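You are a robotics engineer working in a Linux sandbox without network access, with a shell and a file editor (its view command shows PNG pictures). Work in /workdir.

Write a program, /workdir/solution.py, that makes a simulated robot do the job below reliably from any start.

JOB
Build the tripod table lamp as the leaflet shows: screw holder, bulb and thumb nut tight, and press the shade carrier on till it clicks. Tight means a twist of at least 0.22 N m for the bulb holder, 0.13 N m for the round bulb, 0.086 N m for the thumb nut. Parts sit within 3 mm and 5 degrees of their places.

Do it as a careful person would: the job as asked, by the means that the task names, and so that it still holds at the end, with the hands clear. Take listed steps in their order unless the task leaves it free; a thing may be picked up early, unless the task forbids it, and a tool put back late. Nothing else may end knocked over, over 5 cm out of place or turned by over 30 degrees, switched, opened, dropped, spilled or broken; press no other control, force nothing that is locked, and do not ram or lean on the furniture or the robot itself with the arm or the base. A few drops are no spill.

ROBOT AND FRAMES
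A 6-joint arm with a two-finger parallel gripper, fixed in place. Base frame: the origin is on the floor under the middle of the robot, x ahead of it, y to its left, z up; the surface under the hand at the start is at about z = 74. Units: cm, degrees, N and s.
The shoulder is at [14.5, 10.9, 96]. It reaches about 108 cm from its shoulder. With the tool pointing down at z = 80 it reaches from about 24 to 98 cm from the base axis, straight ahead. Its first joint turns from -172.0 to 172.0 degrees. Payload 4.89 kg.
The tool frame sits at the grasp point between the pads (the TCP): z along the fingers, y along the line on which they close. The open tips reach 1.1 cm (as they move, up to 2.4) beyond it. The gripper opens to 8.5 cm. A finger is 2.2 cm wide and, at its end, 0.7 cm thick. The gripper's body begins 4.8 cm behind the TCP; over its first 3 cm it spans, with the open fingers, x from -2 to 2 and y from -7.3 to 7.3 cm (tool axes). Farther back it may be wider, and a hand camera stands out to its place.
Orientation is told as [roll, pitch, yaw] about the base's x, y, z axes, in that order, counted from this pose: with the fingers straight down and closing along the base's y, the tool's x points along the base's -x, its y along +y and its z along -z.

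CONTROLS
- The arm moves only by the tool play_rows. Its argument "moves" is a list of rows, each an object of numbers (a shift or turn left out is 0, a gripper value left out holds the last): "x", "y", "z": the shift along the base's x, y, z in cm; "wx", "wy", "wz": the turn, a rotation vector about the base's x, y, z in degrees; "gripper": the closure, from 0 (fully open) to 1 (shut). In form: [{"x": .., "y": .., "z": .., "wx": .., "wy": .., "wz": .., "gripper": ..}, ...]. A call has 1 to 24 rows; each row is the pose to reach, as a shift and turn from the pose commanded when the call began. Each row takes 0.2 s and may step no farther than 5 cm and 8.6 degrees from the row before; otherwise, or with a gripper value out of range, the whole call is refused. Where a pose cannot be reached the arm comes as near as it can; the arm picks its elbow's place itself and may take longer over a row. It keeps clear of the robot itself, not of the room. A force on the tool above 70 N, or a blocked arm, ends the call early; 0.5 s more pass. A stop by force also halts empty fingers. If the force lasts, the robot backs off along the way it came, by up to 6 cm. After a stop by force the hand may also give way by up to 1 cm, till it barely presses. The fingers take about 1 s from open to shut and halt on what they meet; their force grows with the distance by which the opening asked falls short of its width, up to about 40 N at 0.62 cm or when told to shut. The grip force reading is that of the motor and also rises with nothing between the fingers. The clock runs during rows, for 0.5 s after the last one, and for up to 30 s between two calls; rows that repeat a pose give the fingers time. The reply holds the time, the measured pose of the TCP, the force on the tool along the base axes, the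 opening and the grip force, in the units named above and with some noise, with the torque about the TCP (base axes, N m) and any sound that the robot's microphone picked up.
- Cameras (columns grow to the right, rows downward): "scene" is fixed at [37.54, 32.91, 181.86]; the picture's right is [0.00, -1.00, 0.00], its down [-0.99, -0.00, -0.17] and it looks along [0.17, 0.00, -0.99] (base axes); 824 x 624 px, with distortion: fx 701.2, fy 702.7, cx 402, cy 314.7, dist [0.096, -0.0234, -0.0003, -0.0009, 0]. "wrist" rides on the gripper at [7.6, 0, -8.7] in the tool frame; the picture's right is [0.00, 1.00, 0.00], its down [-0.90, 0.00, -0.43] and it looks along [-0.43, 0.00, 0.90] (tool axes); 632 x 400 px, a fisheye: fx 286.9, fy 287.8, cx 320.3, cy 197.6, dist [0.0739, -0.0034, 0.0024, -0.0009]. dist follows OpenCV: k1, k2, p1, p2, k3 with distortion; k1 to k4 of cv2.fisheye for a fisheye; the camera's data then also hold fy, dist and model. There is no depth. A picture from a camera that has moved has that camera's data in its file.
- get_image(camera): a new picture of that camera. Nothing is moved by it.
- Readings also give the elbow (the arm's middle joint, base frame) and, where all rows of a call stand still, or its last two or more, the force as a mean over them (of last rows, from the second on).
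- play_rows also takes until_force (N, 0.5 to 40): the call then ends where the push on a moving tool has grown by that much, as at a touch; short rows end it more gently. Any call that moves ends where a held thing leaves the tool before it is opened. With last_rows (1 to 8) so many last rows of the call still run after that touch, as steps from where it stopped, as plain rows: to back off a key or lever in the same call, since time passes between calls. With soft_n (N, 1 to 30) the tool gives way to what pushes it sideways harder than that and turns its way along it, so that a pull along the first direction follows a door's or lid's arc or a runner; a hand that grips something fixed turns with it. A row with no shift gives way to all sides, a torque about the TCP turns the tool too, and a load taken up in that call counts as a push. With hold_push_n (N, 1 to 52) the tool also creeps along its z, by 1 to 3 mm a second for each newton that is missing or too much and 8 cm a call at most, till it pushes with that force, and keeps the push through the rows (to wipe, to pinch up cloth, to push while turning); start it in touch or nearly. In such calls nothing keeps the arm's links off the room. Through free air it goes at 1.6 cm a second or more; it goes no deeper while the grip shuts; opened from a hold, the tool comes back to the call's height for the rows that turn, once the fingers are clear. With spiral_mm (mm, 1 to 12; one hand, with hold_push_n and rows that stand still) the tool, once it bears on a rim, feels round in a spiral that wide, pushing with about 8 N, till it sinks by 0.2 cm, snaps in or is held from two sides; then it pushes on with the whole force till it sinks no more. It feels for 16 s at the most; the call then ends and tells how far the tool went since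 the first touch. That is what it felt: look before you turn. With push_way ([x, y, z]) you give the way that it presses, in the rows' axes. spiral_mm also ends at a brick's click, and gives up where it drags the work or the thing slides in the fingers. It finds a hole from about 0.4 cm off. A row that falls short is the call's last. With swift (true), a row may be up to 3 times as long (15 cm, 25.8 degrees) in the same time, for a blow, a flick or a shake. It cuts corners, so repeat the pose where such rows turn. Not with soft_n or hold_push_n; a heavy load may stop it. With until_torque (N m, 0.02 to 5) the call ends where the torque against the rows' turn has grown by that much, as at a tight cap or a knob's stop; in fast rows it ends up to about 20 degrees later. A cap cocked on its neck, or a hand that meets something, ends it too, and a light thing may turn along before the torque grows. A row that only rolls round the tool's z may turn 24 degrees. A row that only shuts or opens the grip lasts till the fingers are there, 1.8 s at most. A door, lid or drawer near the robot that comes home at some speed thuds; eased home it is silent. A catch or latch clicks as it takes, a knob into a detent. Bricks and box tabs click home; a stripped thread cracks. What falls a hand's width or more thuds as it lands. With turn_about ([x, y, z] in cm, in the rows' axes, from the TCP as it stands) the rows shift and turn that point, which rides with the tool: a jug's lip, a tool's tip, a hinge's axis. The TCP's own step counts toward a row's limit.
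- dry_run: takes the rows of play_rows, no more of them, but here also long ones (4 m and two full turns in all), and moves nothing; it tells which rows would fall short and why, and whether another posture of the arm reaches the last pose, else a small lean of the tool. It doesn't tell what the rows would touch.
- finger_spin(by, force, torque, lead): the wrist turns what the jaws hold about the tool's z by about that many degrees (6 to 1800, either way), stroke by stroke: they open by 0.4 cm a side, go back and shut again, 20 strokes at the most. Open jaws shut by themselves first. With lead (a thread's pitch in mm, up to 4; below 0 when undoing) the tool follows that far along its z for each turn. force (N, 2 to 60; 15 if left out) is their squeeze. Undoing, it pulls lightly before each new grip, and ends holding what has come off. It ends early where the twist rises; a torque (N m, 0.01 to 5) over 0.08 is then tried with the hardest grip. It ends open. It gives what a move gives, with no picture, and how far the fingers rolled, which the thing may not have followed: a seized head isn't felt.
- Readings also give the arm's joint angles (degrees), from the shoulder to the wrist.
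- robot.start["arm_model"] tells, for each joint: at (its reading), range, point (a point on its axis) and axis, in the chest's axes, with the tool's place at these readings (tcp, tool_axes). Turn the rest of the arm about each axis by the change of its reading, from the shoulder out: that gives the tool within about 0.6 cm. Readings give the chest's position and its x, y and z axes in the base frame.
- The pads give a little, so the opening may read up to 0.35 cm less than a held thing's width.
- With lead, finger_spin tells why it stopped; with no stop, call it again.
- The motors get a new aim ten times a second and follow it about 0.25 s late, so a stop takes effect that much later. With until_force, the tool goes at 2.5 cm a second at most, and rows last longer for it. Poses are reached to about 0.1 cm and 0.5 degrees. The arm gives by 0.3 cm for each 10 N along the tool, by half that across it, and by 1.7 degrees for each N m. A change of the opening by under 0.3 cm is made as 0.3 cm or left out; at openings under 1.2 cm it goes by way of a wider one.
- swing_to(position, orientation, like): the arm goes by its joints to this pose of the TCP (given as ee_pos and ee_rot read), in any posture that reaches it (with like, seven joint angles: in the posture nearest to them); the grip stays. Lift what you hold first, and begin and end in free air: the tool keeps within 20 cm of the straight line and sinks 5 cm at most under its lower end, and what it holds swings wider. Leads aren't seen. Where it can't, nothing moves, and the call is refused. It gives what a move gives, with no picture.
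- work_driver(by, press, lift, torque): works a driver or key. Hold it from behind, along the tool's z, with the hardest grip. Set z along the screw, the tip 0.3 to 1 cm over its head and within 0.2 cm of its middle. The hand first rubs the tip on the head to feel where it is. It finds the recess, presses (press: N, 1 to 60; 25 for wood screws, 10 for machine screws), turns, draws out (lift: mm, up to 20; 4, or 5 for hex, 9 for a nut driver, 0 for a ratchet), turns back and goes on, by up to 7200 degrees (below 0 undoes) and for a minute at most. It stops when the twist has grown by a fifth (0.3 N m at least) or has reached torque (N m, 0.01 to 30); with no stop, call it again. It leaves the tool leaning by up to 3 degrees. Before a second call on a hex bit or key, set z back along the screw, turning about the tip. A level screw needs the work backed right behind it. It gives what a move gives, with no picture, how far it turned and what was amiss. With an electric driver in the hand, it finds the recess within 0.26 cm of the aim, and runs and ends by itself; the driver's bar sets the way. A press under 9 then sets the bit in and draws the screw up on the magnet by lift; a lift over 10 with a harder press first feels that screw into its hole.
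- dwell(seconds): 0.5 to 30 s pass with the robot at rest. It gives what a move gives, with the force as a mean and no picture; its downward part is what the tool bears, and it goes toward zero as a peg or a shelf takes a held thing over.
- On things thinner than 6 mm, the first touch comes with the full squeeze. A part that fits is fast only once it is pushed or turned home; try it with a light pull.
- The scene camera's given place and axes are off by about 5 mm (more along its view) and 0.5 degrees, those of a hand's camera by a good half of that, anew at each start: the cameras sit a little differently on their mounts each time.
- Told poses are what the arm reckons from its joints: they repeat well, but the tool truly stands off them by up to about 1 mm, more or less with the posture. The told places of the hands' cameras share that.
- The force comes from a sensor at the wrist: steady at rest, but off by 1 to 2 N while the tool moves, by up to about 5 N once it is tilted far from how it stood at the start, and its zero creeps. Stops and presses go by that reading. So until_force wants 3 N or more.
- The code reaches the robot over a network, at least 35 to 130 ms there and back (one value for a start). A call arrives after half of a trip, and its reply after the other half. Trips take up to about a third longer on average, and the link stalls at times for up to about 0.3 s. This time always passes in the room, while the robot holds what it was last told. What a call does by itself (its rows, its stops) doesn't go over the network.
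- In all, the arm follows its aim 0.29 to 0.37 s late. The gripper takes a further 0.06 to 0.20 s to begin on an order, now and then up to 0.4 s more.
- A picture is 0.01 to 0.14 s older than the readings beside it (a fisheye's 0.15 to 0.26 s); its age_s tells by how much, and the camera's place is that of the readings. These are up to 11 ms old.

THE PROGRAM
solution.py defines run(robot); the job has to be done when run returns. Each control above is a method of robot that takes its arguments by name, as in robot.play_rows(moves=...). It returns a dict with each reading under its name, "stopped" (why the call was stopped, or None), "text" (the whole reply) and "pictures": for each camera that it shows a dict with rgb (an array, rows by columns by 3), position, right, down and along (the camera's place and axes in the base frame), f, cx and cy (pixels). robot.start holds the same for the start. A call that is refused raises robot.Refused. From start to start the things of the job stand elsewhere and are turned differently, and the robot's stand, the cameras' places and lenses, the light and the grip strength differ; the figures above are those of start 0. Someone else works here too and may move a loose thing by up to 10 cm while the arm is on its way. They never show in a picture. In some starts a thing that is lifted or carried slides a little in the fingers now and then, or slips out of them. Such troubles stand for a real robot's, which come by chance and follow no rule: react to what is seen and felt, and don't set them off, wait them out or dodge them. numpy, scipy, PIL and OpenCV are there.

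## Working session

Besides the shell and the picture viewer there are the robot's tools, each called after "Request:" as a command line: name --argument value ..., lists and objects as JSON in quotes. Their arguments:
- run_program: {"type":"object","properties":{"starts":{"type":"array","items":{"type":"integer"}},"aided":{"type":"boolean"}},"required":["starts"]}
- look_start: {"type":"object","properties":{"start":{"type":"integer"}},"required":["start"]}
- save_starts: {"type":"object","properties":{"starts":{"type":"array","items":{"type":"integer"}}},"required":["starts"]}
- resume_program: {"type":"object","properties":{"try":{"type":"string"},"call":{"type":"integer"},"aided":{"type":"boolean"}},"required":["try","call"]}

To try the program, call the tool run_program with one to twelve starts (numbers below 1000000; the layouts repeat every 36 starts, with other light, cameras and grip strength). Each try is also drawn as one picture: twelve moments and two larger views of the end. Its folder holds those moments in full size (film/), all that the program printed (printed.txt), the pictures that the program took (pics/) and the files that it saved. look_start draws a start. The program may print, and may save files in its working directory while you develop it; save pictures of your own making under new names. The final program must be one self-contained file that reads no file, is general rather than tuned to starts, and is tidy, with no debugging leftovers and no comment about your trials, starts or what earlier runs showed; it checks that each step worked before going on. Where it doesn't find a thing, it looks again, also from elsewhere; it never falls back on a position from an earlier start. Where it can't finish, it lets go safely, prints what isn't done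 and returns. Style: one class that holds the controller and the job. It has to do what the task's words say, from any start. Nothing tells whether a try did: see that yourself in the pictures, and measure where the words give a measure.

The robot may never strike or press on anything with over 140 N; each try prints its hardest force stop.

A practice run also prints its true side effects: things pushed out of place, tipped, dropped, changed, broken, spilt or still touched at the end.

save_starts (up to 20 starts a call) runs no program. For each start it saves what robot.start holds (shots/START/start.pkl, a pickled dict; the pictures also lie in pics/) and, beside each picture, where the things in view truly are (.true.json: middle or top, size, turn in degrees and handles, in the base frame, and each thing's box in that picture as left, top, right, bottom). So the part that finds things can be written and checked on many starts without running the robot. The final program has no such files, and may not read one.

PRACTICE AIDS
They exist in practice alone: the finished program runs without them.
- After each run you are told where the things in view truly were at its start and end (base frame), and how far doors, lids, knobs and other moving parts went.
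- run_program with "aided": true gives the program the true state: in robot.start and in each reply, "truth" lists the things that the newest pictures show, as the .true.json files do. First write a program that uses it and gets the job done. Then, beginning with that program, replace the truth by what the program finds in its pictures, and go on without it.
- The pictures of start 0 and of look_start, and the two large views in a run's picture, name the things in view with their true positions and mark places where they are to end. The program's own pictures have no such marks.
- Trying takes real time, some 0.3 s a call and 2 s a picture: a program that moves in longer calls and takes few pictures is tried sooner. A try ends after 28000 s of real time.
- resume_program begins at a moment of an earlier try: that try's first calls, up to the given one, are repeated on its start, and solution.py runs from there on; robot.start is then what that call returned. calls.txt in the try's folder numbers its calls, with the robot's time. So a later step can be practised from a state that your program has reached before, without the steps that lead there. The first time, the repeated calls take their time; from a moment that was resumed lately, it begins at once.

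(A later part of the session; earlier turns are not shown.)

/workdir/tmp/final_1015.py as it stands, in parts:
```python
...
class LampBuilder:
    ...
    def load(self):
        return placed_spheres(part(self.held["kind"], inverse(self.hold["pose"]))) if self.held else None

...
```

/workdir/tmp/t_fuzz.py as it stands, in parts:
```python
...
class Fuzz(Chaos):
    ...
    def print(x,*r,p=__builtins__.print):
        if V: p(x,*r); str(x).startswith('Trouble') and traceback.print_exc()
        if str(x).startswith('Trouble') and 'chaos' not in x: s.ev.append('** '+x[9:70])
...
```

Request:
run_program --starts '[177,178,179,180,181,182,183,184]' --aided false

```text
start 177: the program ran to its end; ended at 1970 s after 883 calls; force stops 0; side effects: none; picture: runs/087_start177/film.png
truly, at the start (base frame, cm): lamp foot middle [32.1, 78.1, 82.1], turned -46.0 degrees; lamp leg middle [52.6, 71.6, 74.7], turned -48.0 degrees; lamp leg middle [58.0, 65.5, 74.7], turned -48.0 degrees; lamp leg middle [62.2, 56.5, 74.7], turned -53.0 degrees; lamp hub middle [38.9, 53.8, 75.0], turned -167.0 degrees; drum shade middle [12.1, 85.9, 79.3], turned 131.0 degrees; bulb holder middle [25.8, 58.1, 75.8], turned -57.0 degrees; round bulb middle [47.2, 60.4, 75.5], turned 55.0 degrees; shade carrier middle [37.5, 90.7, 75.8], turned -140.0 degrees; thumb nut middle [20.5, 67.2, 75.2], turned -16.0 degrees; bulb stand middle [53.4, 47.0, 75.0], turned -45.0 degrees
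truly, at the end (base frame, cm): lamp foot middle [42.0, 37.9, 82.1], turned -66.0 degrees; lamp leg middle [38.9, 36.6, 81.6], turned 25.0 degrees; lamp leg middle [42.4, 41.3, 81.6], turned -96.0 degrees; lamp leg middle [44.7, 35.9, 81.6], turned 144.0 degrees; lamp hub middle [42.1, 37.9, 88.0], turned 168.0 degrees; drum shade middle [41.9, 37.9, 95.2], turned -66.0 degrees; bulb holder middle [42.0, 37.9, 90.8], turned -147.0 degrees; round bulb middle [42.0, 37.9, 94.4], turned 123.0 degrees; shade carrier middle [42.0, 37.9, 95.4], turned -5.0 degrees; thumb nut middle [42.0, 37.9, 101.7], turned 150.0 degrees; block letter middle [56.9, 39.2, 77.4], turned -45.0 degrees; bulb stand middle [53.2, 47.0, 75.0], turned -45.0 degrees; block letter middle [62.6, 33.6, 77.4], turned -45.0 degrees; block letter middle [63.3, 45.6, 77.4], turned -45.0 degrees
Trouble: the leg slipped out of the fingers.
The lamp is built.

start 178: the program ran to its end; ended at 1568 s after 732 calls; force stops 0; side effects: none; picture: runs/087_start178/film.png
truly, at the start (base frame, cm): lamp foot middle [31.4, 67.8, 82.1], turned -153.0 degrees; lamp leg middle [44.7, 59.5, 74.7], turned -54.0 degrees; lamp leg middle [51.8, 55.0, 74.7], turned -46.0 degrees; lamp leg middle [60.0, 51.9, 74.7], turned -50.0 degrees; lamp hub middle [35.8, 35.4, 75.0], turned -39.0 degrees; drum shade middle [16.6, 83.8, 79.3], turned 136.0 degrees; bulb holder middle [31.6, 46.4, 75.8], turned 108.0 degrees; round bulb middle [45.0, 33.9, 77.8], turned -57.0 degrees; shade carrier middle [10.5, 62.0, 75.8], turned 37.0 degrees; thumb nut middle [24.1, 55.2, 75.2], turned -179.0 degrees; block letter middle [53.4, 28.6, 77.4], turned -45.0 degrees; block letter middle [59.0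, 23.0, 77.4], turned -45.0 degrees; bulb stand middle [45.0, 33.9, 75.0], turned -57.0 degrees; block letter middle [59.8, 35.0, 77.4], turned -45.0 degrees; block letter middle [65.4, 29.3, 77.4], turned -45.0 degrees; block letter middle [64.7, 17.3, 77.4], turned -45.0 degrees
truly, at the end (base frame, cm): lamp foot middle [31.7, 67.8, 82.1], turned 47.0 degrees; lamp leg middle [28.4, 66.8, 81.6], turned -163.0 degrees; lamp leg middle [34.1, 65.4, 81.6], turned -41.0 degrees; lamp hub middle [31.6, 67.9, 88.0], turned -4.0 degrees; drum shade middle [31.6, 67.9, 95.3], turned 48.0 degrees; bulb holder middle [31.7, 67.8, 90.8], turned 81.0 degrees; round bulb middle [31.6, 67.8, 94.4], turned -29.0 degrees; shade carrier middle [31.6, 67.8, 95.4], turned 48.0 degrees; thumb nut middle [31.6, 67.8, 101.8], turned -24.0 degrees; bulb stand middle [45.0, 33.9, 75.0], turned -57.0 degrees
The lamp is built.

start 179: the program ran to its end; ended at 1683 s after 788 calls; force stops 0; side effects: none; picture: runs/087_start179/film.png
truly, at the start (base frame, cm): lamp foot middle [35.1, 57.1, 82.1], turned -17.0 degrees; lamp leg middle [53.0, 53.3, 74.7], turned -52.0 degrees; lamp leg middle [55.0, 41.3, 74.7], turned -38.0 degrees; lamp leg middle [69.0, 42.8, 74.7], turned -50.0 degrees; lamp hub middle [46.3, 68.3, 75.0], turned 86.0 degrees; drum shade middle [32.8, 92.3, 79.3], turned 48.0 degrees; bulb holder middle [23.2, 39.9, 75.8], turned 48.0 degrees; round bulb middle [56.3, 21.7, 75.5], turned 115.0 degrees; shade carrier middle [23.4, 74.7, 75.8], turned -82.0 degrees; thumb nut middle [40.9, 74.9, 75.2], turned -150.0 degrees; block letter middle [64.0, 25.1, 77.4], turned -45.0 degrees; block letter middle [69.7, 19.4, 77.4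], turned -45.0 degrees; block letter middle [75.3, 13.8, 77.4], turned -45.0 degrees; bulb stand middle [60.5, 32.9, 75.0], turned -45.0 degrees; block letter middle [70.4, 31.5, 77.4], turned -45.0 degrees; block letter middle [76.0, 25.8, 77.4], turned -45.0 degrees
truly, at the end (base frame, cm): lamp foot middle [24.0, 54.1, 82.1], turned -81.0 degrees; lamp leg middle [20.7, 53.7, 81.6], turned -170.0 degrees; lamp leg middle [25.3, 57.3, 81.6], turned 69.0 degrees; lamp leg middle [26.1, 51.5, 81.6], turned -51.0 degrees; lamp hub middle [24.1, 54.1, 88.0], turned 105.0 degrees; drum shade middle [24.1, 54.0, 95.3], turned -81.0 degrees; bulb holder middle [24.0, 54.1, 90.8], turned 14.0 degrees; round bulb middle [24.0, 54.1, 94.4], turned -140.0 degrees; shade carrier middle [24.1, 54.1, 95.4], turned 160.0 degrees; thumb nut middle [24.1, 54.1, 101.8], turned 36.0 degrees
The lamp is built.

start 180: the program ran to its end; ended at 1667 s after 770 calls; force stops 0; side effects: none; picture: runs/087_start180/film.png
truly, at the start (base frame, cm): lamp foot middle [66.3, 32.4, 82.1], turned -66.0 degrees; lamp leg middle [68.3, 17.3, 74.7], turned -88.0 degrees; lamp leg middle [66.9, 6.8, 74.7], turned -90.0 degrees; lamp leg middle [69.1, -4.3, 74.7], turned -98.0 degrees; lamp hub middle [48.6, 31.4, 75.0], turned -42.0 degrees; drum shade middle [77.4, 56.0, 79.3], turned 176.0 degrees; bulb holder middle [41.1, 11.6, 75.8], turned 0.0 degrees; round bulb middle [50.6, 6.4, 75.5], turned 42.0 degrees; shade carrier middle [49.5, 47.7, 75.8], turned 8.0 degrees; thumb nut middle [61.6, 61.4, 75.2], turned 57.0 degrees
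truly, at the end (base frame, cm): lamp foot middle [68.0, 24.0, 82.1], turned -127.0 degrees; lamp leg middle [65.3, 26.1, 81.6], turned 143.0 degrees; lamp leg middle [67.6, 20.7, 81.6], turned -97.0 degrees; lamp hub middle [67.9, 24.0, 88.0], turned -51.0 degrees; drum shade middle [68.0, 24.1, 95.2], turned -6.0 degrees; bulb holder middle [68.0, 24.0, 90.8], turned -49.0 degrees; round bulb middle [68.0, 24.0, 94.4], turned 154.0 degrees; shade carrier middle [68.0, 24.0, 95.4], turned -5.0 degrees; thumb nut middle [68.0, 24.0, 101.7], turned -142.0 degrees; bulb stand middle [56.0, -4.4, 75.0], turned -90.0 degrees
The lamp is built.

start 181: the program ran to its end; ended at 1784 s after 806 calls; force stops 0; side effects: none; picture: runs/087_start181/film.png
truly, at the start (base frame, cm): lamp foot middle [40.2, 73.2, 82.1], turned -100.0 degrees; lamp leg middle [51.8, 62.9, 74.7], turned -44.0 degrees; lamp leg middle [56.9, 57.5, 74.7], turned -47.0 degrees; lamp leg middle [67.0, 55.3, 74.7], turned -48.0 degrees; lamp hub middle [45.6, 49.6, 75.0], turned 106.0 degrees; drum shade middle [22.1, 92.8, 79.3], turned -51.0 degrees; bulb holder middle [21.1, 52.7, 75.8], turned -130.0 degrees; round bulb middle [24.6, 37.0, 75.5], turned 79.0 degrees; shade carrier middle [12.6, 60.0, 75.8], turned -53.0 degrees; thumb nut middle [34.9, 87.0, 75.2], turned -120.0 degrees
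truly, at the end (base frame, cm): lamp foot middle [60.1, 53.9, 82.1], turned 143.0 degrees; lamp leg middle [56.7, 54.4, 81.6], turned -5.0 degrees; lamp leg middle [61.4, 50.8, 81.6], turned -67.0 degrees; lamp leg middle [62.2, 56.6, 81.6], turned -127.0 degrees; lamp hub middle [60.1, 53.8, 88.0], turned 112.0 degrees; drum shade middle [60.0, 54.0, 95.2], turned 144.0 degrees; bulb holder middle [60.1, 53.9, 90.8], turned 145.0 degrees; round bulb middle [60.1, 53.9, 94.4], turned 117.0 degrees; shade carrier middle [60.1, 53.9, 95.4], turned 23.0 degrees; thumb nut middle [60.1, 53.9, 101.7], turned 51.0 degrees; block letter middle [56.9, 32.2, 77.4], turned -45.0 degrees; bulb stand middle [53.4, 40.0, 75.0], turned -45.0 degrees; block letter middle [63.3, 38.5, 77.4], turned -45.0 degrees; block letter middle [62.6, 26.5, 77.4], turned -45.0 degrees
The lamp is built.

start 182: the program ran to its end; ended at 1940 s after 939 calls; force stops 0; side effects: none; picture: runs/087_start182/film.png
truly, at the start (base frame, cm): lamp foot middle [61.4, 37.3, 82.1], turned 171.0 degrees; lamp leg middle [71.0, 19.5, 74.7], turned -88.0 degrees; lamp leg middle [69.5, 9.4, 74.7], turned -89.0 degrees; lamp leg middle [74.5, 1.4, 74.7], turned -87.0 degrees; lamp hub middle [74.7, 34.8, 75.0], turned -98.0 degrees; drum shade middle [62.8, 59.1, 79.3], turned 168.0 degrees; bulb holder middle [58.8, 18.1, 75.8], turned -105.0 degrees; round bulb middle [46.9, 1.8, 75.5], turned -154.0 degrees; shade carrier middle [46.2, 21.1, 75.8], turned -171.0 degrees; thumb nut middle [43.2, 48.2, 75.2], turned 19.0 degrees; bulb stand middle [56.0, 0.5, 75.0], turned -90.0 degrees; block letter middle [53.0, -7.5, 77.4], turned -90.0 degrees; block letter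 middle [62.0, -7.5, 77.4], turned -90.0 degrees
truly, at the end (base frame, cm): lamp foot middle [61.4, 37.4, 82.1], turned 107.0 degrees; lamp leg middle [59.0, 39.7, 81.6], turned -43.0 degrees; lamp leg middle [60.6, 34.1, 81.6], turned 79.0 degrees; lamp leg middle [64.7, 38.4, 81.6], turned 17.0 degrees; lamp hub middle [61.5, 37.5, 88.0], turned -106.0 degrees; drum shade middle [61.4, 37.5, 95.2], turned -12.0 degrees; bulb holder middle [61.4, 37.4, 90.8], turned -138.0 degrees; round bulb middle [61.4, 37.4, 94.4], turned -176.0 degrees; shade carrier middle [61.4, 37.4, 95.4], turned -11.0 degrees; thumb nut middle [61.4, 37.4, 101.7], turned -167.0 degrees
Trouble: the bulb doesn't go on.
The lamp is built.

start 183: the program ran to its end; ended at 1910 s after 863 calls; force stops 0; side effects: none; picture: runs/087_start183/film.png
truly, at the start (base frame, cm): lamp foot middle [40.9, 62.3, 82.1], turned 130.0 degrees; lamp leg middle [60.3, 63.8, 74.7], turned -43.0 degrees; lamp leg middle [63.5, 56.5, 74.7], turned -44.0 degrees; lamp leg middle [74.7, 52.6, 74.7], turned -39.0 degrees; lamp hub middle [45.7, 44.1, 75.0], turned -76.0 degrees; drum shade middle [29.7, 95.5, 79.3], turned -51.0 degrees; bulb holder middle [55.6, 47.4, 75.8], turned -25.0 degrees; round bulb middle [32.4, 44.6, 75.5], turned -118.0 degrees; shade carrier middle [40.4, 83.9, 75.8], turned -38.0 degrees; thumb nut middle [28.5, 75.9, 75.2], turned 88.0 degrees
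truly, at the end (base frame, cm): lamp foot middle [24.1, 48.0, 82.1], turned 39.0 degrees; lamp leg middle [20.7, 47.5, 81.6], turned 9.0 degrees; lamp leg middle [25.3, 51.1, 81.6], turned -111.0 degrees; lamp leg middle [26.1, 45.3, 81.6], turned 130.0 degrees; lamp hub middle [24.1, 48.1, 88.0], turned -55.0 degrees; drum shade middle [24.1, 47.9, 95.3], turned 160.0 degrees; bulb holder middle [24.1, 48.0, 90.8], turned -46.0 degrees; round bulb middle [24.1, 48.0, 94.4], turned -144.0 degrees; shade carrier middle [24.1, 48.0, 95.4], turned -139.0 degrees; thumb nut middle [24.1, 48.0, 101.8], turned -86.0 degrees
Trouble: the holder isn't between the fingers.
The lamp is built.

start 184: the program ran to its end; ended at 2282 s after 1083 calls; force stops 0; side effects: none; picture: runs/087_start184/film.png
truly, at the start (base frame, cm): lamp foot middle [69.6, 18.1, 82.1], turned 170.0 degrees; lamp leg middle [71.7, 2.5, 74.7], turned -94.0 degrees; lamp leg middle [71.0, -5.0, 74.7], turned -90.0 degrees; lamp leg middle [70.5, -14.1, 74.7], turned -82.0 degrees; lamp hub middle [57.0, 3.1, 75.0], turned 169.0 degrees; drum shade middle [81.1, 43.7, 79.3], turned -87.0 degrees; bulb holder middle [41.3, 21.3, 75.8], turned 67.0 degrees; round bulb middle [52.9, -6.8, 75.5], turned -166.0 degrees; shade carrier middle [51.7, 17.4, 75.8], turned 20.0 degrees; thumb nut middle [45.5, 41.0, 75.2], turned -126.0 degrees; bulb stand middle [56.0, -14.5, 75.0], turned -90.0 degrees; block letter middle [53.0, -22.5, 77.4], turned -90.0 degrees; lamp leaflet middle [91.1, 8.8, 87.3], turned -88.0 degrees; block letter middle [62.0, -22.5, 77.4], turned -90.0 degrees
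truly, at the end (base frame, cm): lamp foot middle [64.9, 20.4, 82.1], turned 112.0 degrees; lamp leg middle [64.4, 17.1, 81.6], turned -97.0 degrees; lamp leg middle [68.1, 21.7, 81.6], turned 22.0 degrees; lamp leg middle [62.3, 22.5, 81.6], turned 142.0 degrees; lamp hub middle [65.0, 20.5, 88.0], turned -155.0 degrees; drum shade middle [65.0, 20.4, 95.2], turned 114.0 degrees; bulb holder middle [64.9, 20.4, 90.7], turned -10.0 degrees; round bulb middle [64.9, 20.4, 94.4], turned 173.0 degrees; shade carrier middle [64.9, 20.4, 95.3], turned -6.0 degrees; thumb nut middle [64.9, 20.4, 101.7], turned -47.0 degrees
Trouble: the foot isn't where it was seen.
Trouble: the leg doesn't go on.
Trouble: the nut slipped out of the fingers.
Trouble: the nut slipped out of the fingers.
The lamp is built.
```

```bash
cd /workdir; cmp solution.py tmp/final_1015.py
```

```text
(no output)
```

Request:
run_program --starts '[185,186,187,188,189,190,191,192]' --aided false

```text
start 185: the program ran to its end; ended at 1640 s after 730 calls; force stops 0; side effects: none; picture: runs/088_start185/film.png
truly, at the start (base frame, cm): lamp foot middle [40.8, 64.5, 82.1], turned 45.0 degrees; lamp leg middle [56.0, 60.4, 74.7], turned -37.0 degrees; lamp leg middle [65.3, 57.4, 74.7], turned -44.0 degrees; lamp leg middle [74.0, 50.4, 74.7], turned -26.0 degrees; lamp hub middle [55.4, 72.7, 75.0], turned 72.0 degrees; drum shade middle [28.5, 88.6, 79.3], turned -139.0 degrees; bulb holder middle [57.8, 47.4, 75.8], turned 29.0 degrees; round bulb middle [48.3, 40.0, 75.5], turned 59.0 degrees; shade carrier middle [16.9, 67.1, 75.8], turned -58.0 degrees; thumb nut middle [44.2, 78.0, 75.2], turned 21.0 degrees
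truly, at the end (base frame, cm): lamp foot middle [30.0, 56.1, 82.1], turned 139.0 degrees; lamp leg middle [32.3, 58.6, 81.6], turned -130.0 degrees; lamp leg middle [26.7, 56.8, 81.6], turned -11.0 degrees; lamp leg middle [31.1, 52.8, 81.6], turned 109.0 degrees; lamp hub middle [29.9, 56.0, 88.0], turned 76.0 degrees; drum shade middle [30.1, 56.0, 95.3], turned 140.0 degrees; bulb holder middle [30.0, 56.1, 90.8], turned -32.0 degrees; round bulb middle [30.0, 56.1, 94.4], turned 135.0 degrees; shade carrier middle [30.0, 56.0, 95.4], turned 20.0 degrees; thumb nut middle [30.0, 56.0, 101.7], turned -153.0 degrees
The lamp is built.

start 186: the program ran to its end; ended at 1645 s after 772 calls; force stops 0; side effects: none; picture: runs/088_start186/film.png
truly, at the start (base frame, cm): lamp foot middle [8.7, 59.2, 82.1], turned 40.0 degrees; lamp leg middle [44.9, 62.6, 74.7], turned -45.0 degrees; lamp leg middle [49.6, 56.3, 74.7], turned -43.0 degrees; lamp leg middle [53.2, 49.5, 74.7], turned -42.0 degrees; lamp hub middle [30.5, 47.7, 75.0], turned 49.0 degrees; drum shade middle [14.3, 92.0, 79.3], turned -149.0 degrees; bulb holder middle [31.6, 58.6, 75.8], turned -63.0 degrees; round bulb middle [27.5, 77.0, 75.5], turned 19.0 degrees; shade carrier middle [20.3, 69.2, 75.8], turned 40.0 degrees; thumb nut middle [-2.7, 77.8, 75.2], turned -85.0 degrees
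truly, at the end (base frame, cm): lamp foot middle [13.9, 49.9, 82.1], turned 38.0 degrees; lamp leg middle [10.6, 49.5, 81.6], turned -172.0 degrees; lamp leg middle [16.0, 47.3, 81.6], turned -52.0 degrees; lamp hub middle [13.9, 49.9, 88.0], turned 75.0 degrees; drum shade middle [13.8, 50.0, 95.3], turned 39.0 degrees; bulb holder middle [13.9, 49.9, 90.8], turned -97.0 degrees; round bulb middle [13.9, 49.9, 94.4], turned 63.0 degrees; shade carrier middle [13.9, 49.9, 95.4], turned 99.0 degrees; thumb nut middle [13.9, 50.0, 101.8], turned 101.0 degrees
The lamp is built.

start 187: the program ran to its end; ended at 1924 s after 851 calls; force stops 0; side effects: none; picture: runs/088_start187/film.png
truly, at the start (base frame, cm): lamp foot middle [71.6, 39.2, 82.1], turned 9.0 degrees; lamp leg middle [81.4, 17.6, 74.7], turned -88.0 degrees; lamp leg middle [81.8, 10.0, 74.7], turned -88.0 degrees; lamp leg middle [83.0, -0.6, 74.7], turned -80.0 degrees; lamp hub middle [53.9, 30.2, 75.0], turned -54.0 degrees; drum shade middle [80.0, 58.5, 79.3], turned -90.0 degrees; bulb holder middle [72.2, 25.0, 75.8], turned -4.0 degrees; round bulb middle [46.4, 20.0, 75.5], turned 108.0 degrees; shade carrier middle [57.5, 62.9, 75.8], turned 171.0 degrees; thumb nut middle [66.6, 56.7, 75.2], turned -66.0 degrees; block letter middle [63.0, -7.5, 77.4], turned -90.0 degrees; bulb stand middle [66.0, 0.5, 75.0], turned -90.0 degrees; block letter middle [72.0, -7.5, 77.4], turned -90.0 degrees; block letter middle [63.0, -15.5, 77.4], turned -90.0 degrees; block letter middle [72.0, -15.5, 77.4], turned -90.0 degrees; block letter middle [63.0, -23.5, 77.4], turned -90.0 degrees
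truly, at the end (base frame, cm): lamp foot middle [43.8, 40.0, 82.1], turned -118.0 degrees; lamp leg middle [40.9, 41.6, 81.6], turned -28.0 degrees; lamp leg middle [43.9, 36.6, 81.6], turned 94.0 degrees; lamp leg middle [46.7, 41.8, 81.6], turned 32.0 degrees; lamp hub middle [43.9, 40.1, 88.0], turned -47.0 degrees; drum shade middle [43.8, 40.0, 95.3], turned 123.0 degrees; bulb holder middle [43.8, 40.0, 90.8], turned -16.0 degrees; round bulb middle [43.8, 40.0, 94.4], turned -154.0 degrees; shade carrier middle [43.8, 40.0, 95.4], turned -57.0 degrees; thumb nut middle [43.9, 40.0, 101.8], turned 124.0 degrees
Trouble: the carrier isn't where it was.
The lamp is built.

start 188: the program ran to its end; ended at 2307 s after 1087 calls; force stops 0; side effects: none; picture: runs/088_start188/film.png
truly, at the start (base frame, cm): lamp foot middle [35.0, 68.0, 82.1], turned -57.0 degrees; lamp leg middle [47.3, 60.5, 74.7], turned -37.0 degrees; lamp leg middle [52.8, 52.9, 74.7], turned -49.0 degrees; lamp leg middle [63.4, 46.1, 74.7], turned -49.0 degrees; lamp hub middle [26.5, 50.3, 75.0], turned -70.0 degrees; drum shade middle [19.3, 87.9, 79.3], turned -137.0 degrees; bulb holder middle [43.5, 45.9, 75.8], turned -49.0 degrees; round bulb middle [24.0, 37.8, 75.5], turned 99.0 degrees; shade carrier middle [19.2, 60.9, 75.8], turned -112.0 degrees; thumb nut middle [10.9, 66.0, 75.2], turned 35.0 degrees
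truly, at the end (base frame, cm): lamp foot middle [32.7, 68.4, 82.1], turned 145.0 degrees; lamp leg middle [29.3, 68.7, 81.6], turned -5.0 degrees; lamp leg middle [34.1, 65.3, 81.6], turned -63.0 degrees; lamp hub middle [32.7, 68.4, 88.0], turned -83.0 degrees; drum shade middle [32.7, 68.3, 95.3], turned 146.0 degrees; bulb holder middle [32.7, 68.4, 90.8], turned -77.0 degrees; round bulb middle [32.7, 68.4, 94.4], turned 149.0 degrees; shade carrier middle [32.7, 68.4, 95.4], turned 26.0 degrees; thumb nut middle [32.7, 68.4, 101.7], turned -148.0 degrees
Trouble: the leg slipped out of the fingers.
Trouble: the leg isn't between the fingers.
Trouble: the hub slipped out of the fingers.
The lamp is built.

start 189: the program ran to its end; ended at 2239 s after 1008 calls; force stops 0; side effects: none; picture: runs/088_start189/film.png
truly, at the start (base frame, cm): lamp foot middle [37.0, 72.8, 82.1], turned -38.0 degrees; lamp leg middle [56.6, 67.1, 74.7], turned -41.0 degrees; lamp leg middle [60.8, 60.8, 74.7], turned -45.0 degrees; lamp leg middle [71.2, 58.8, 74.7], turned -40.0 degrees; lamp hub middle [41.6, 88.0, 75.0], turned -81.0 degrees; drum shade middle [22.5, 98.9, 79.3], turned 5.0 degrees; bulb holder middle [44.2, 59.1, 75.8], turned 91.0 degrees; round bulb middle [34.3, 39.2, 75.5], turned 178.0 degrees; shade carrier middle [17.0, 64.1, 75.8], turned -134.0 degrees; thumb nut middle [20.0, 78.3, 75.2], turned -18.0 degrees
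truly, at the end (base frame, cm): lamp foot middle [18.9, 44.9, 82.1], turned 81.0 degrees; lamp leg middle [22.3, 44.4, 81.6], turned 171.0 degrees; lamp leg middle [16.7, 42.3, 81.6], turned 53.0 degrees; lamp hub middle [19.0, 44.9, 88.0], turned -154.0 degrees; drum shade middle [18.9, 45.0, 95.2], turned -38.0 degrees; bulb holder middle [18.9, 44.9, 90.8], turned -31.0 degrees; round bulb middle [18.9, 44.9, 94.4], turned 80.0 degrees; shade carrier middle [18.9, 44.9, 95.4], turned 22.0 degrees; thumb nut middle [18.9, 44.9, 101.7], turned 145.0 degrees
Trouble: the carrier slipped out of the fingers.
Trouble: the carrier slipped out of the fingers.
Trouble: the carrier wasn't found.
The lamp is built.

start 190: the program ran to its end; ended at 2493 s after 1083 calls; force stops 0; side effects: none; picture: runs/088_start190/film.png
truly, at the start (base frame, cm): lamp foot middle [17.7, 70.2, 82.1], turned -156.0 degrees; lamp leg middle [53.6, 62.8, 74.7], turned -11.0 degrees; lamp leg middle [56.0, 49.9, 74.7], turned -50.0 degrees; lamp leg middle [67.1, 48.1, 74.7], turned -44.0 degrees; lamp hub middle [45.1, 51.6, 75.0], turned -43.0 degrees; drum shade middle [28.9, 91.7, 79.3], turned 39.0 degrees; bulb holder middle [29.3, 60.2, 75.8], turned 146.0 degrees; round bulb middle [43.6, 34.6, 75.5], turned -154.0 degrees; shade carrier middle [38.3, 39.6, 75.8], turned -27.0 degrees; thumb nut middle [35.8, 79.2, 75.2], turned -76.0 degrees
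truly, at the end (base frame, cm): lamp foot middle [16.0, 72.2, 82.1], turned 159.0 degrees; lamp leg middle [17.3, 75.3, 81.6], turned 69.0 degrees; lamp leg middle [12.6, 71.7, 81.6], turned -171.0 degrees; lamp leg middle [18.0, 69.5, 81.6], turned -50.0 degrees; lamp hub middle [16.0, 72.3, 88.0], turned -21.0 degrees; drum shade middle [16.1, 72.2, 95.2], turned -80.0 degrees; bulb holder middle [16.0, 72.2, 90.8], turned 101.0 degrees; round bulb middle [16.0, 72.2, 94.4], turned -124.0 degrees; shade carrier middle [16.0, 72.2, 95.4], turned 39.0 degrees; thumb nut middle [16.0, 72.2, 101.7], turned 134.0 degrees
Trouble: the leg slipped out of the fingers.
Trouble: the carrier slipped out of the fingers.
Trouble: the carrier slipped out of the fingers.
Trouble: the shade slipped out of the fingers.
The lamp is built.

start 191: the program ran to its end; ended at 1775 s after 817 calls; force stops 0; side effects: none; picture: runs/088_start191/film.png
truly, at the start (base frame, cm): lamp foot middle [42.0, 75.7, 82.1], turned -15.0 degrees; lamp leg middle [55.1, 66.6, 74.7], turned -45.0 degrees; lamp leg middle [61.2, 62.1, 74.7], turned -43.0 degrees; lamp leg middle [65.8, 53.7, 74.7], turned -36.0 degrees; lamp hub middle [45.9, 41.0, 75.0], turned -35.0 degrees; drum shade middle [20.9, 98.2, 79.3], turned -122.0 degrees; bulb holder middle [47.4, 57.5, 75.8], turned -22.0 degrees; round bulb middle [73.7, 48.0, 75.5], turned 13.0 degrees; shade carrier middle [16.8, 68.5, 75.8], turned -178.0 degrees; thumb nut middle [21.6, 57.9, 75.2], turned -39.0 degrees
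truly, at the end (base frame, cm): lamp foot middle [35.9, 70.0, 82.1], turned 157.0 degrees; lamp leg middle [32.6, 69.6, 81.6], turned 7.0 degrees; lamp leg middle [37.3, 73.1, 81.6], turned -111.0 degrees; lamp leg middle [37.9, 67.3, 81.6], turned -52.0 degrees; lamp hub middle [35.8, 69.9, 88.0], turned -12.0 degrees; drum shade middle [35.8, 70.0, 95.2], turned 158.0 degrees; bulb holder middle [35.9, 70.0, 90.8], turned -69.0 degrees; round bulb middle [35.9, 70.0, 94.4], turned 36.0 degrees; shade carrier middle [35.9, 70.0, 95.4], turned 39.0 degrees; thumb nut middle [35.9, 70.0, 101.7], turned 145.0 degrees
The lamp is built.

start 192: the program ran to its end; ended at 1973 s after 936 calls; force stops 0; side effects: none; picture: runs/088_start192/film.png
truly, at the start (base frame, cm): lamp foot middle [47.9, 68.3, 82.1], turned -59.0 degrees; lamp leg middle [60.0, 56.9, 74.7], turned -49.0 degrees; lamp leg middle [68.1, 53.0, 74.7], turned -46.0 degrees; lamp leg middle [72.0, 46.2, 74.7], turned -39.0 degrees; lamp hub middle [41.7, 48.4, 75.0], turned 103.0 degrees; drum shade middle [33.8, 84.8, 79.3], turned 133.0 degrees; bulb holder middle [41.4, 33.4, 75.8], turned 175.0 degrees; round bulb middle [84.6, 52.4, 75.5], turned 1.0 degrees; shade carrier middle [32.2, 52.1, 75.8], turned -34.0 degrees; thumb nut middle [11.1, 66.3, 75.2], turned 132.0 degrees; bulb stand middle [64.0, 36.4, 75.0], turned -45.0 degrees; block letter middle [67.5, 28.6, 77.4], turned -45.0 degrees
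truly, at the end (base frame, cm): lamp foot middle [44.0, 65.9, 82.1], turned -106.0 degrees; lamp leg middle [44.8, 62.6, 81.6], turned 104.0 degrees; lamp leg middle [40.8, 67.0, 81.6], turned -15.0 degrees; lamp leg middle [46.5, 68.3, 81.6], turned -136.0 degrees; lamp hub middle [44.0, 65.9, 88.0], turned 99.0 degrees; drum shade middle [44.0, 66.0, 95.3], turned 14.0 degrees; bulb holder middle [44.0, 65.9, 90.8], turned 145.0 degrees; round bulb middle [44.0, 65.9, 94.4], turned -150.0 degrees; shade carrier middle [44.0, 65.9, 95.4], turned 75.0 degrees; thumb nut middle [44.0, 65.9, 101.7], turned -68.0 degrees
Trouble: the leg isn't between the fingers.
The lamp is built.
```

View /workdir/runs/088_start190/film.png

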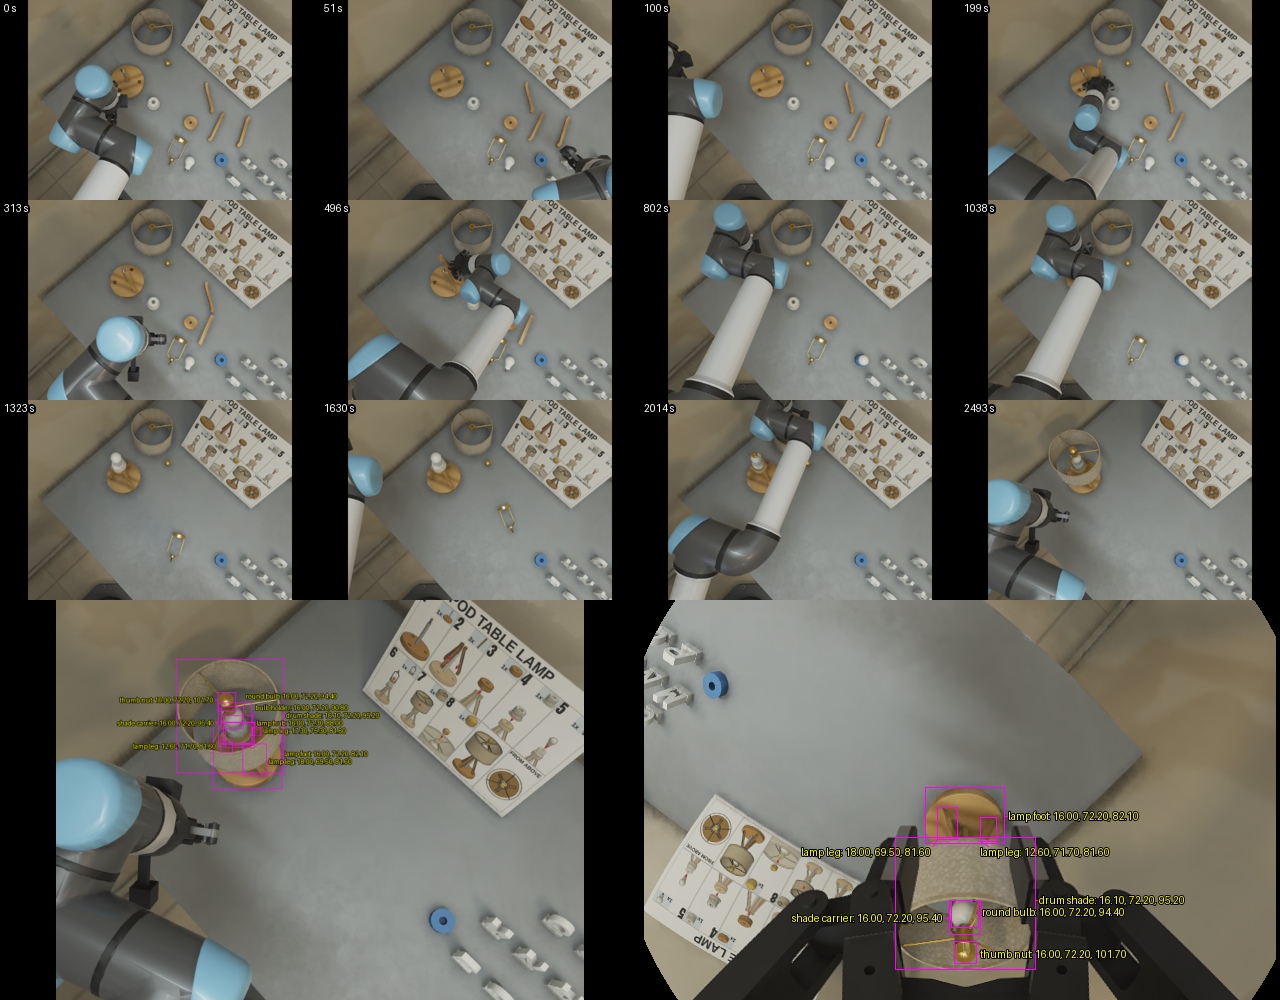

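```bash
cd /workdir; sed -n 1,30p solution.py; grep -n "open(\|pickle\|truth\|import " solution.py
```

```text
import functools
import itertools
from types import SimpleNamespace

import cv2
import numpy as np
from scipy import ndimage
from scipy.sparse import csgraph
from scipy.spatial import KDTree
from scipy.spatial.distance import cdist
from scipy.spatial.transform import Rotation

X, Y, Z = np.eye(3)
TOOL_DOWN = np.diag([-1.0, 1.0, -1.0])


def remembered(function):
    """Keeps a function's results for arguments that are numbers or arrays."""
    results = {}

    def wrapper(*arguments):
        key = tuple((np.round(argument, 3) + 0.0).tobytes() for argument in arguments)
        if key not in results:
            results[key] = function(*arguments)
        return results[key]
    return wrapper


# ---------------------------------------------------------------- geometry

1:import functools
2:import itertools
3:from types import SimpleNamespace
5:import cv2
6:import numpy as np
7:from scipy import ndimage
8:from scipy.sparse import csgraph
9:from scipy.spatial import KDTree
10:from scipy.spatial.distance import cdist
11:from scipy.spatial.transform import Rotation
```

Request:
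run_program --starts '[193,194,195,196,197,198,199,200]' --aided false

```text
start 193: the program ran to its end; ended at 1778 s after 816 calls; force stops 0; side effects: none; picture: runs/089_start193/film.png
truly, at the start (base frame, cm): lamp foot middle [18.5, 58.7, 82.1], turned 170.0 degrees; lamp leg middle [39.1, 58.2, 74.7], turned -42.0 degrees; lamp leg middle [49.7, 58.3, 74.7], turned -44.0 degrees; lamp leg middle [56.5, 54.5, 74.7], turned -43.0 degrees; lamp hub middle [34.2, 66.5, 75.0], turned -112.0 degrees; drum shade middle [26.8, 80.0, 79.3], turned -45.0 degrees; bulb holder middle [39.7, 31.6, 75.8], turned 137.0 degrees; round bulb middle [30.0, 37.1, 75.5], turned 76.0 degrees; shade carrier middle [6.5, 71.3, 75.8], turned 104.0 degrees; thumb nut middle [9.2, 88.3, 75.2], turned -83.0 degrees; block letter middle [49.9, 32.2, 77.4], turned -45.0 degrees; bulb stand middle [46.3, 40.0, 75.0], turned -45.0 degrees; block letter middle [55.5, 26.5, 77.4], turned -45.0 degrees; block letter middle [56.2, 38.5, 77.4], turned -45.0 degrees; block letter middle [61.9, 32.9, 77.4], turned -45.0 degrees; block letter middle [61.2, 20.9, 77.4], turned -45.0 degrees
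truly, at the end (base frame, cm): lamp foot middle [18.1, 50.2, 82.1], turned 164.0 degrees; lamp leg middle [20.4, 47.8, 81.6], turned -46.0 degrees; lamp leg middle [19.1, 53.5, 81.6], turned 74.0 degrees; lamp leg middle [14.8, 49.5, 81.6], turned 15.0 degrees; lamp hub middle [18.2, 50.2, 88.0], turned 155.0 degrees; drum shade middle [18.1, 50.2, 95.3], turned 165.0 degrees; bulb holder middle [18.1, 50.2, 90.8], turned 121.0 degrees; round bulb middle [18.1, 50.2, 94.4], turned 105.0 degrees; shade carrier middle [18.1, 50.2, 95.4], turned 105.0 degrees; thumb nut middle [18.1, 50.3, 101.7], turned 86.0 degrees
Trouble: the leg slipped out of the fingers.
The lamp is built.

start 194: the program ran to its end; ended at 1870 s after 802 calls; force stops 0; side effects: none; picture: runs/089_start194/film.png
truly, at the start (base frame, cm): lamp foot middle [36.3, 73.7, 82.1], turned 126.0 degrees; lamp leg middle [40.1, 58.0, 74.7], turned -42.0 degrees; lamp leg middle [54.1, 61.7, 74.7], turned -45.0 degrees; lamp leg middle [56.6, 53.8, 74.7], turned -44.0 degrees; lamp hub middle [28.7, 52.6, 75.0], turned 140.0 degrees; drum shade middle [18.4, 96.8, 79.3], turned -38.0 degrees; bulb holder middle [65.5, 50.8, 75.8], turned -26.0 degrees; round bulb middle [34.8, 39.5, 75.5], turned -34.0 degrees; shade carrier middle [19.6, 58.6, 75.8], turned 125.0 degrees; thumb nut middle [15.7, 76.9, 75.2], turned -55.0 degrees; bulb stand middle [49.9, 43.5, 75.0], turned -45.0 degrees; block letter middle [53.4, 35.7, 77.4], turned -45.0 degrees
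truly, at the end (base frame, cm): lamp foot middle [46.1, 64.0, 82.1], turned 179.0 degrees; lamp leg middle [46.2, 67.4, 81.6], turned 90.0 degrees; lamp leg middle [43.1, 62.4, 81.6], turned 29.0 degrees; lamp leg middle [49.0, 62.3, 81.6], turned 149.0 degrees; lamp hub middle [46.0, 63.9, 88.0], turned 107.0 degrees; drum shade middle [46.1, 64.1, 95.3], turned 180.0 degrees; bulb holder middle [46.1, 64.0, 90.8], turned -21.0 degrees; round bulb middle [46.1, 64.0, 94.4], turned 37.0 degrees; shade carrier middle [46.1, 64.0, 95.4], turned 0.0 degrees; thumb nut middle [46.1, 64.0, 101.8], turned 121.0 degrees; block letter middle [53.4, 35.7, 77.4], turned -45.0 degrees; bulb stand middle [49.9, 43.5, 75.0], turned -45.0 degrees; block letter middle [59.8, 42.1, 77.4], turned -45.0 degrees
Trouble: the leg slipped out of the fingers.
The lamp is built.

start 195: the program ran to its end; ended at 1711 s after 829 calls; force stops 0; side effects: none; picture: runs/089_start195/film.png
truly, at the start (base frame, cm): lamp foot middle [48.3, 20.9, 82.1], turned -110.0 degrees; lamp leg middle [68.3, 13.0, 74.7], turned -96.0 degrees; lamp leg middle [70.4, 4.7, 74.7], turned -93.0 degrees; lamp leg middle [70.8, -2.7, 74.7], turned -91.0 degrees; lamp hub middle [71.5, 27.4, 75.0], turned -128.0 degrees; drum shade middle [70.2, 54.5, 79.3], turned -106.0 degrees; bulb holder middle [73.0, -12.6, 75.8], turned -73.0 degrees; round bulb middle [43.4, -5.6, 75.5], turned -139.0 degrees; shade carrier middle [55.7, 38.0, 80.0], turned -114.0 degrees; thumb nut middle [51.5, 52.3, 75.2], turned -54.0 degrees
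truly, at the end (base frame, cm): lamp foot middle [54.3, 16.1, 82.1], turned -96.0 degrees; lamp leg middle [55.6, 13.0, 81.6], turned -66.0 degrees; lamp leg middle [56.3, 18.8, 81.6], turned -126.0 degrees; lamp leg middle [50.9, 16.5, 81.6], turned 175.0 degrees; lamp hub middle [54.3, 16.1, 88.0], turned -165.0 degrees; drum shade middle [54.2, 16.1, 95.3], turned 145.0 degrees; bulb holder middle [54.3, 16.1, 90.7], turned -116.0 degrees; round bulb middle [54.3, 16.1, 94.4], turned 153.0 degrees; shade carrier middle [54.3, 16.1, 95.4], turned -154.0 degrees; thumb nut middle [54.3, 16.1, 101.8], turned 101.0 degrees; bulb stand middle [55.9, -4.4, 75.0], turned -90.0 degrees; block letter middle [53.0, -12.5, 77.4], turned -90.0 degrees
The lamp is built.

start 196: the program ran to its end; ended at 2198 s after 993 calls; force stops 0; side effects: none; picture: runs/089_start196/film.png
truly, at the start (base frame, cm): lamp foot middle [24.1, 73.8, 82.1], turned -44.0 degrees; lamp leg middle [30.3, 60.3, 74.7], turned -30.0 degrees; lamp leg middle [45.4, 60.5, 74.7], turned -43.0 degrees; lamp leg middle [54.1, 54.7, 74.7], turned -41.0 degrees; lamp hub middle [13.0, 62.0, 75.0], turned -88.0 degrees; drum shade middle [14.8, 99.6, 79.3], turned -118.0 degrees; bulb holder middle [31.4, 43.5, 75.8], turned 116.0 degrees; round bulb middle [35.6, 52.6, 75.5], turned 80.0 degrees; shade carrier middle [0.4, 83.5, 75.8], turned -149.0 degrees; thumb nut middle [2.1, 65.2, 75.2], turned -14.0 degrees; bulb stand middle [42.8, 43.5, 75.0], turned -45.0 degrees; block letter middle [46.3, 35.7, 77.4], turned -45.0 degrees; block letter middle [52.7, 42.1, 77.4], turned -45.0 degrees
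truly, at the end (base frame, cm): lamp foot middle [26.0, 70.3, 82.1], turned 173.0 degrees; lamp leg middle [22.9, 69.0, 81.6], turned -157.0 degrees; lamp leg middle [28.7, 68.2, 81.6], turned -36.0 degrees; lamp leg middle [26.4, 73.6, 81.6], turned 83.0 degrees; lamp hub middle [26.0, 70.4, 88.0], turned -89.0 degrees; drum shade middle [26.0, 70.2, 95.3], turned 173.0 degrees; bulb holder middle [26.0, 70.3, 90.8], turned 94.0 degrees; round bulb middle [26.0, 70.3, 94.4], turned 121.0 degrees; shade carrier middle [26.0, 70.3, 95.4], turned 54.0 degrees; thumb nut middle [25.9, 70.3, 101.8], turned 169.0 degrees; bulb stand middle [42.6, 43.6, 75.0], turned -45.0 degrees
Trouble: the foot isn't where it was seen.
Trouble: the carrier isn't between the fingers.
Trouble: the carrier isn't between the fingers.
The lamp is built.

start 197: the program ran to its end; ended at 2031 s after 980 calls; force stops 0; side effects: none; picture: runs/089_start197/film.png
truly, at the start (base frame, cm): lamp foot middle [28.0, 70.9, 82.1], turned -129.0 degrees; lamp leg middle [43.1, 63.2, 74.7], turned -51.0 degrees; lamp leg middle [53.4, 56.5, 74.7], turned -60.0 degrees; lamp leg middle [59.9, 48.3, 74.7], turned -57.0 degrees; lamp hub middle [31.6, 55.3, 75.0], turned -21.0 degrees; drum shade middle [18.2, 93.0, 79.3], turned 72.0 degrees; bulb holder middle [40.5, 45.5, 75.8], turned 56.0 degrees; round bulb middle [32.0, 36.9, 75.5], turned -3.0 degrees; shade carrier middle [19.5, 49.2, 75.8], turned -107.0 degrees; thumb nut middle [20.8, 60.5, 75.2], turned 168.0 degrees; block letter middle [53.4, 28.6, 77.4], turned -45.0 degrees; block letter middle [59.8, 35.0, 77.4], turned -45.0 degrees; bulb stand middle [49.9, 36.4, 75.0], turned -45.0 degrees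; block letter middle [59.0, 23.0, 77.4], turned -45.0 degrees; block letter middle [65.4, 29.3, 77.4], turned -45.0 degrees; block letter middle [71.8, 35.7, 77.4], turned -45.0 degrees
truly, at the end (base frame, cm): lamp foot middle [32.0, 72.0, 82.1], turned 159.0 degrees; lamp leg middle [28.7, 71.5, 81.6], turned 9.0 degrees; lamp leg middle [34.1, 69.3, 81.6], turned 130.0 degrees; lamp leg middle [33.3, 75.1, 81.6], turned 69.0 degrees; lamp hub middle [32.0, 72.1, 88.0], turned -19.0 degrees; drum shade middle [31.9, 72.0, 95.2], turned -81.0 degrees; bulb holder middle [32.0, 72.0, 90.8], turned 11.0 degrees; round bulb middle [32.0, 72.0, 94.4], turned -46.0 degrees; shade carrier middle [32.0, 72.0, 95.4], turned 40.0 degrees; thumb nut middle [32.0, 72.0, 101.7], turned -13.0 degrees
Trouble: the bulb doesn't show in its place.
The lamp is built.

start 198: the program ran to its end; ended at 1654 s after 775 calls; force stops 0; side effects: none; picture: runs/089_start198/film.png
truly, at the start (base frame, cm): lamp foot middle [33.8, 69.2, 82.1], turned -38.0 degrees; lamp leg middle [45.7, 59.2, 74.7], turned -64.0 degrees; lamp leg middle [53.7, 53.7, 74.7], turned -45.0 degrees; lamp leg middle [59.0, 48.4, 74.7], turned -45.0 degrees; lamp hub middle [27.8, 53.9, 75.0], turned 79.0 degrees; drum shade middle [13.3, 84.4, 79.3], turned -108.0 degrees; bulb holder middle [31.2, 36.2, 75.8], turned 133.0 degrees; round bulb middle [64.7, 44.3, 75.5], turned 7.0 degrees; shade carrier middle [17.8, 59.1, 75.8], turned -25.0 degrees; thumb nut middle [5.7, 54.8, 75.2], turned -166.0 degrees; bulb stand middle [49.9, 36.4, 75.0], turned -45.0 degrees; block letter middle [53.4, 28.6, 77.4], turned -45.0 degrees; block letter middle [59.8, 35.0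, 77.4], turned -45.0 degrees; block letter middle [59.0, 23.0, 77.4], turned -45.0 degrees; block letter middle [65.4, 29.3, 77.4], turned -45.0 degrees; block letter middle [71.8, 35.7, 77.4], turned -45.0 degrees
truly, at the end (base frame, cm): lamp foot middle [34.2, 68.0, 82.1], turned 147.0 degrees; lamp leg middle [35.7, 65.0, 81.6], turned -63.0 degrees; lamp leg middle [30.8, 68.2, 81.6], turned -3.0 degrees; lamp hub middle [34.1, 67.9, 88.0], turned 69.0 degrees; drum shade middle [34.1, 68.0, 95.3], turned 148.0 degrees; bulb holder middle [34.2, 68.0, 90.8], turned 101.0 degrees; round bulb middle [34.2, 68.0, 94.4], turned 41.0 degrees; shade carrier middle [34.1, 68.0, 95.4], turned 149.0 degrees; thumb nut middle [34.1, 68.0, 101.8], turned 10.0 degrees
The lamp is built.

start 199: the program ran to its end; ended at 1766 s after 832 calls; force stops 0; side effects: none; picture: runs/089_start199/film.png
truly, at the start (base frame, cm): lamp foot middle [67.8, 14.9, 82.1], turned -177.0 degrees; lamp leg middle [71.0, 2.5, 74.7], turned -90.0 degrees; lamp leg middle [72.0, -5.3, 74.7], turned -87.0 degrees; lamp leg middle [74.1, -16.6, 74.7], turned -94.0 degrees; lamp hub middle [44.8, -0.3, 75.0], turned -43.0 degrees; drum shade middle [74.1, 49.6, 79.3], turned -24.0 degrees; bulb holder middle [50.8, 22.5, 75.8], turned 156.0 degrees; round bulb middle [38.9, -11.0, 75.5], turned 131.0 degrees; shade carrier middle [49.9, 36.4, 75.8], turned -106.0 degrees; thumb nut middle [39.8, 28.8, 75.2], turned -7.0 degrees; block letter middle [53.0, -30.5, 77.4], turned -90.0 degrees; block letter middle [53.0, -22.5, 77.4], turned -90.0 degrees; block letter middle [53.0, -38.5, 77.4], turned -90.0 degrees; block letter middle [62.0, -30.5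, 77.4], turned -90.0 degrees; block letter middle [62.0, -22.5, 77.4], turned -90.0 degrees; block letter middle [62.0, -38.5, 77.4], turned -90.0 degrees
truly, at the end (base frame, cm): lamp foot middle [68.4, 13.8, 82.1], turned 78.0 degrees; lamp leg middle [66.1, 11.3, 81.6], turned -132.0 degrees; drum shade middle [68.4, 13.9, 95.3], turned -161.0 degrees; bulb holder middle [68.4, 13.8, 90.8], turned 97.0 degrees; round bulb middle [68.4, 13.8, 94.4], turned -180.0 degrees; shade carrier middle [68.4, 13.8, 95.4], turned -42.0 degrees; thumb nut middle [68.4, 13.8, 101.8], turned -180.0 degrees; bulb stand middle [55.9, -14.4, 75.0], turned -90.0 degrees
Trouble: the leg isn't where it was.
The lamp is built.

start 200: the program ran to its end; ended at 1666 s after 730 calls; force stops 0; side effects: none; picture: runs/089_start200/film.png
truly, at the start (base frame, cm): lamp foot middle [35.6, 60.1, 82.1], turned -40.0 degrees; lamp leg middle [52.0, 55.5, 74.7], turned -45.0 degrees; lamp leg middle [57.7, 50.3, 74.7], turned -44.0 degrees; lamp leg middle [60.9, 40.9, 74.7], turned -41.0 degrees; lamp hub middle [34.7, 41.6, 75.0], turned -52.0 degrees; drum shade middle [31.6, 92.2, 79.3], turned -131.0 degrees; bulb holder middle [20.6, 46.7, 75.8], turned 80.0 degrees; round bulb middle [44.2, 47.6, 75.5], turned 49.0 degrees; shade carrier middle [18.7, 64.2, 75.8], turned 42.0 degrees; thumb nut middle [45.2, 69.1, 75.2], turned -9.0 degrees
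truly, at the end (base frame, cm): lamp foot middle [8.0, 54.0, 82.1], turned -80.0 degrees; lamp leg middle [10.1, 51.3, 81.6], turned -49.0 degrees; lamp leg middle [4.6, 53.4, 81.6], turned 10.0 degrees; lamp leg middle [9.1, 57.1, 81.6], turned 70.0 degrees; lamp hub middle [7.9, 54.1, 88.0], turned -27.0 degrees; drum shade middle [8.1, 54.0, 95.3], turned 161.0 degrees; bulb holder middle [7.9, 54.0, 90.8], turned 40.0 degrees; round bulb middle [7.9, 54.0, 94.4], turned -123.0 degrees; shade carrier middle [8.0, 54.0, 95.4], turned 41.0 degrees; thumb nut middle [8.0, 54.0, 101.8], turned -163.0 degrees
The lamp is built.
```

```bash
cd /workdir; cat > tmp/t_near.py <<'E'
import json,glob,numpy as np,cv2,os,sys
run=sys.argv[1]; P=np.array(eval(sys.argv[2])); out=[]
for f in sorted(glob.glob(f'runs/{run}/pics/*_wrist.json'),key=lambda f:int(os.path.basename(f).split('_')[0])):
    c=json.load(open(f)); d=P-c['position']; v=np.array([d@c['right'],d@c['down'],d@c['along']])
    if np.linalg.norm(d)<float(sys.argv[3]) and v[2]/np.linalg.norm(v)>0.8: out.append((f,round(np.linalg.norm(d))))
print([(os.path.basename(f)[:4],d) for f,d in out])
ims=[cv2.resize(cv2.imread(f.replace('json','png')),None,fx=.66,fy=.66,interpolation=cv2.INTER_AREA) for f,_ in out[:9]]
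ims+=[ims[0]*0]*(-len(ims)%3)
cv2.imwrite('tmp/m.png',np.vstack([np.hstack(ims[i:i+3]) for i in range(0,len(ims),3)]))
E
python3 tmp/t_near.py 089_start196 "[0.4,83.5,75.8]" 27
```

```text
[('665_', 18), ('725_', 20), ('728_', 20), ('731_', 21), ('734_', 20), ('740_', 20), ('800_', 20), ('803_', 24), ('806_', 23), ('810_', 20), ('814_', 18), ('824_', 23), ('831_', 23), ('852_', 23)]
```

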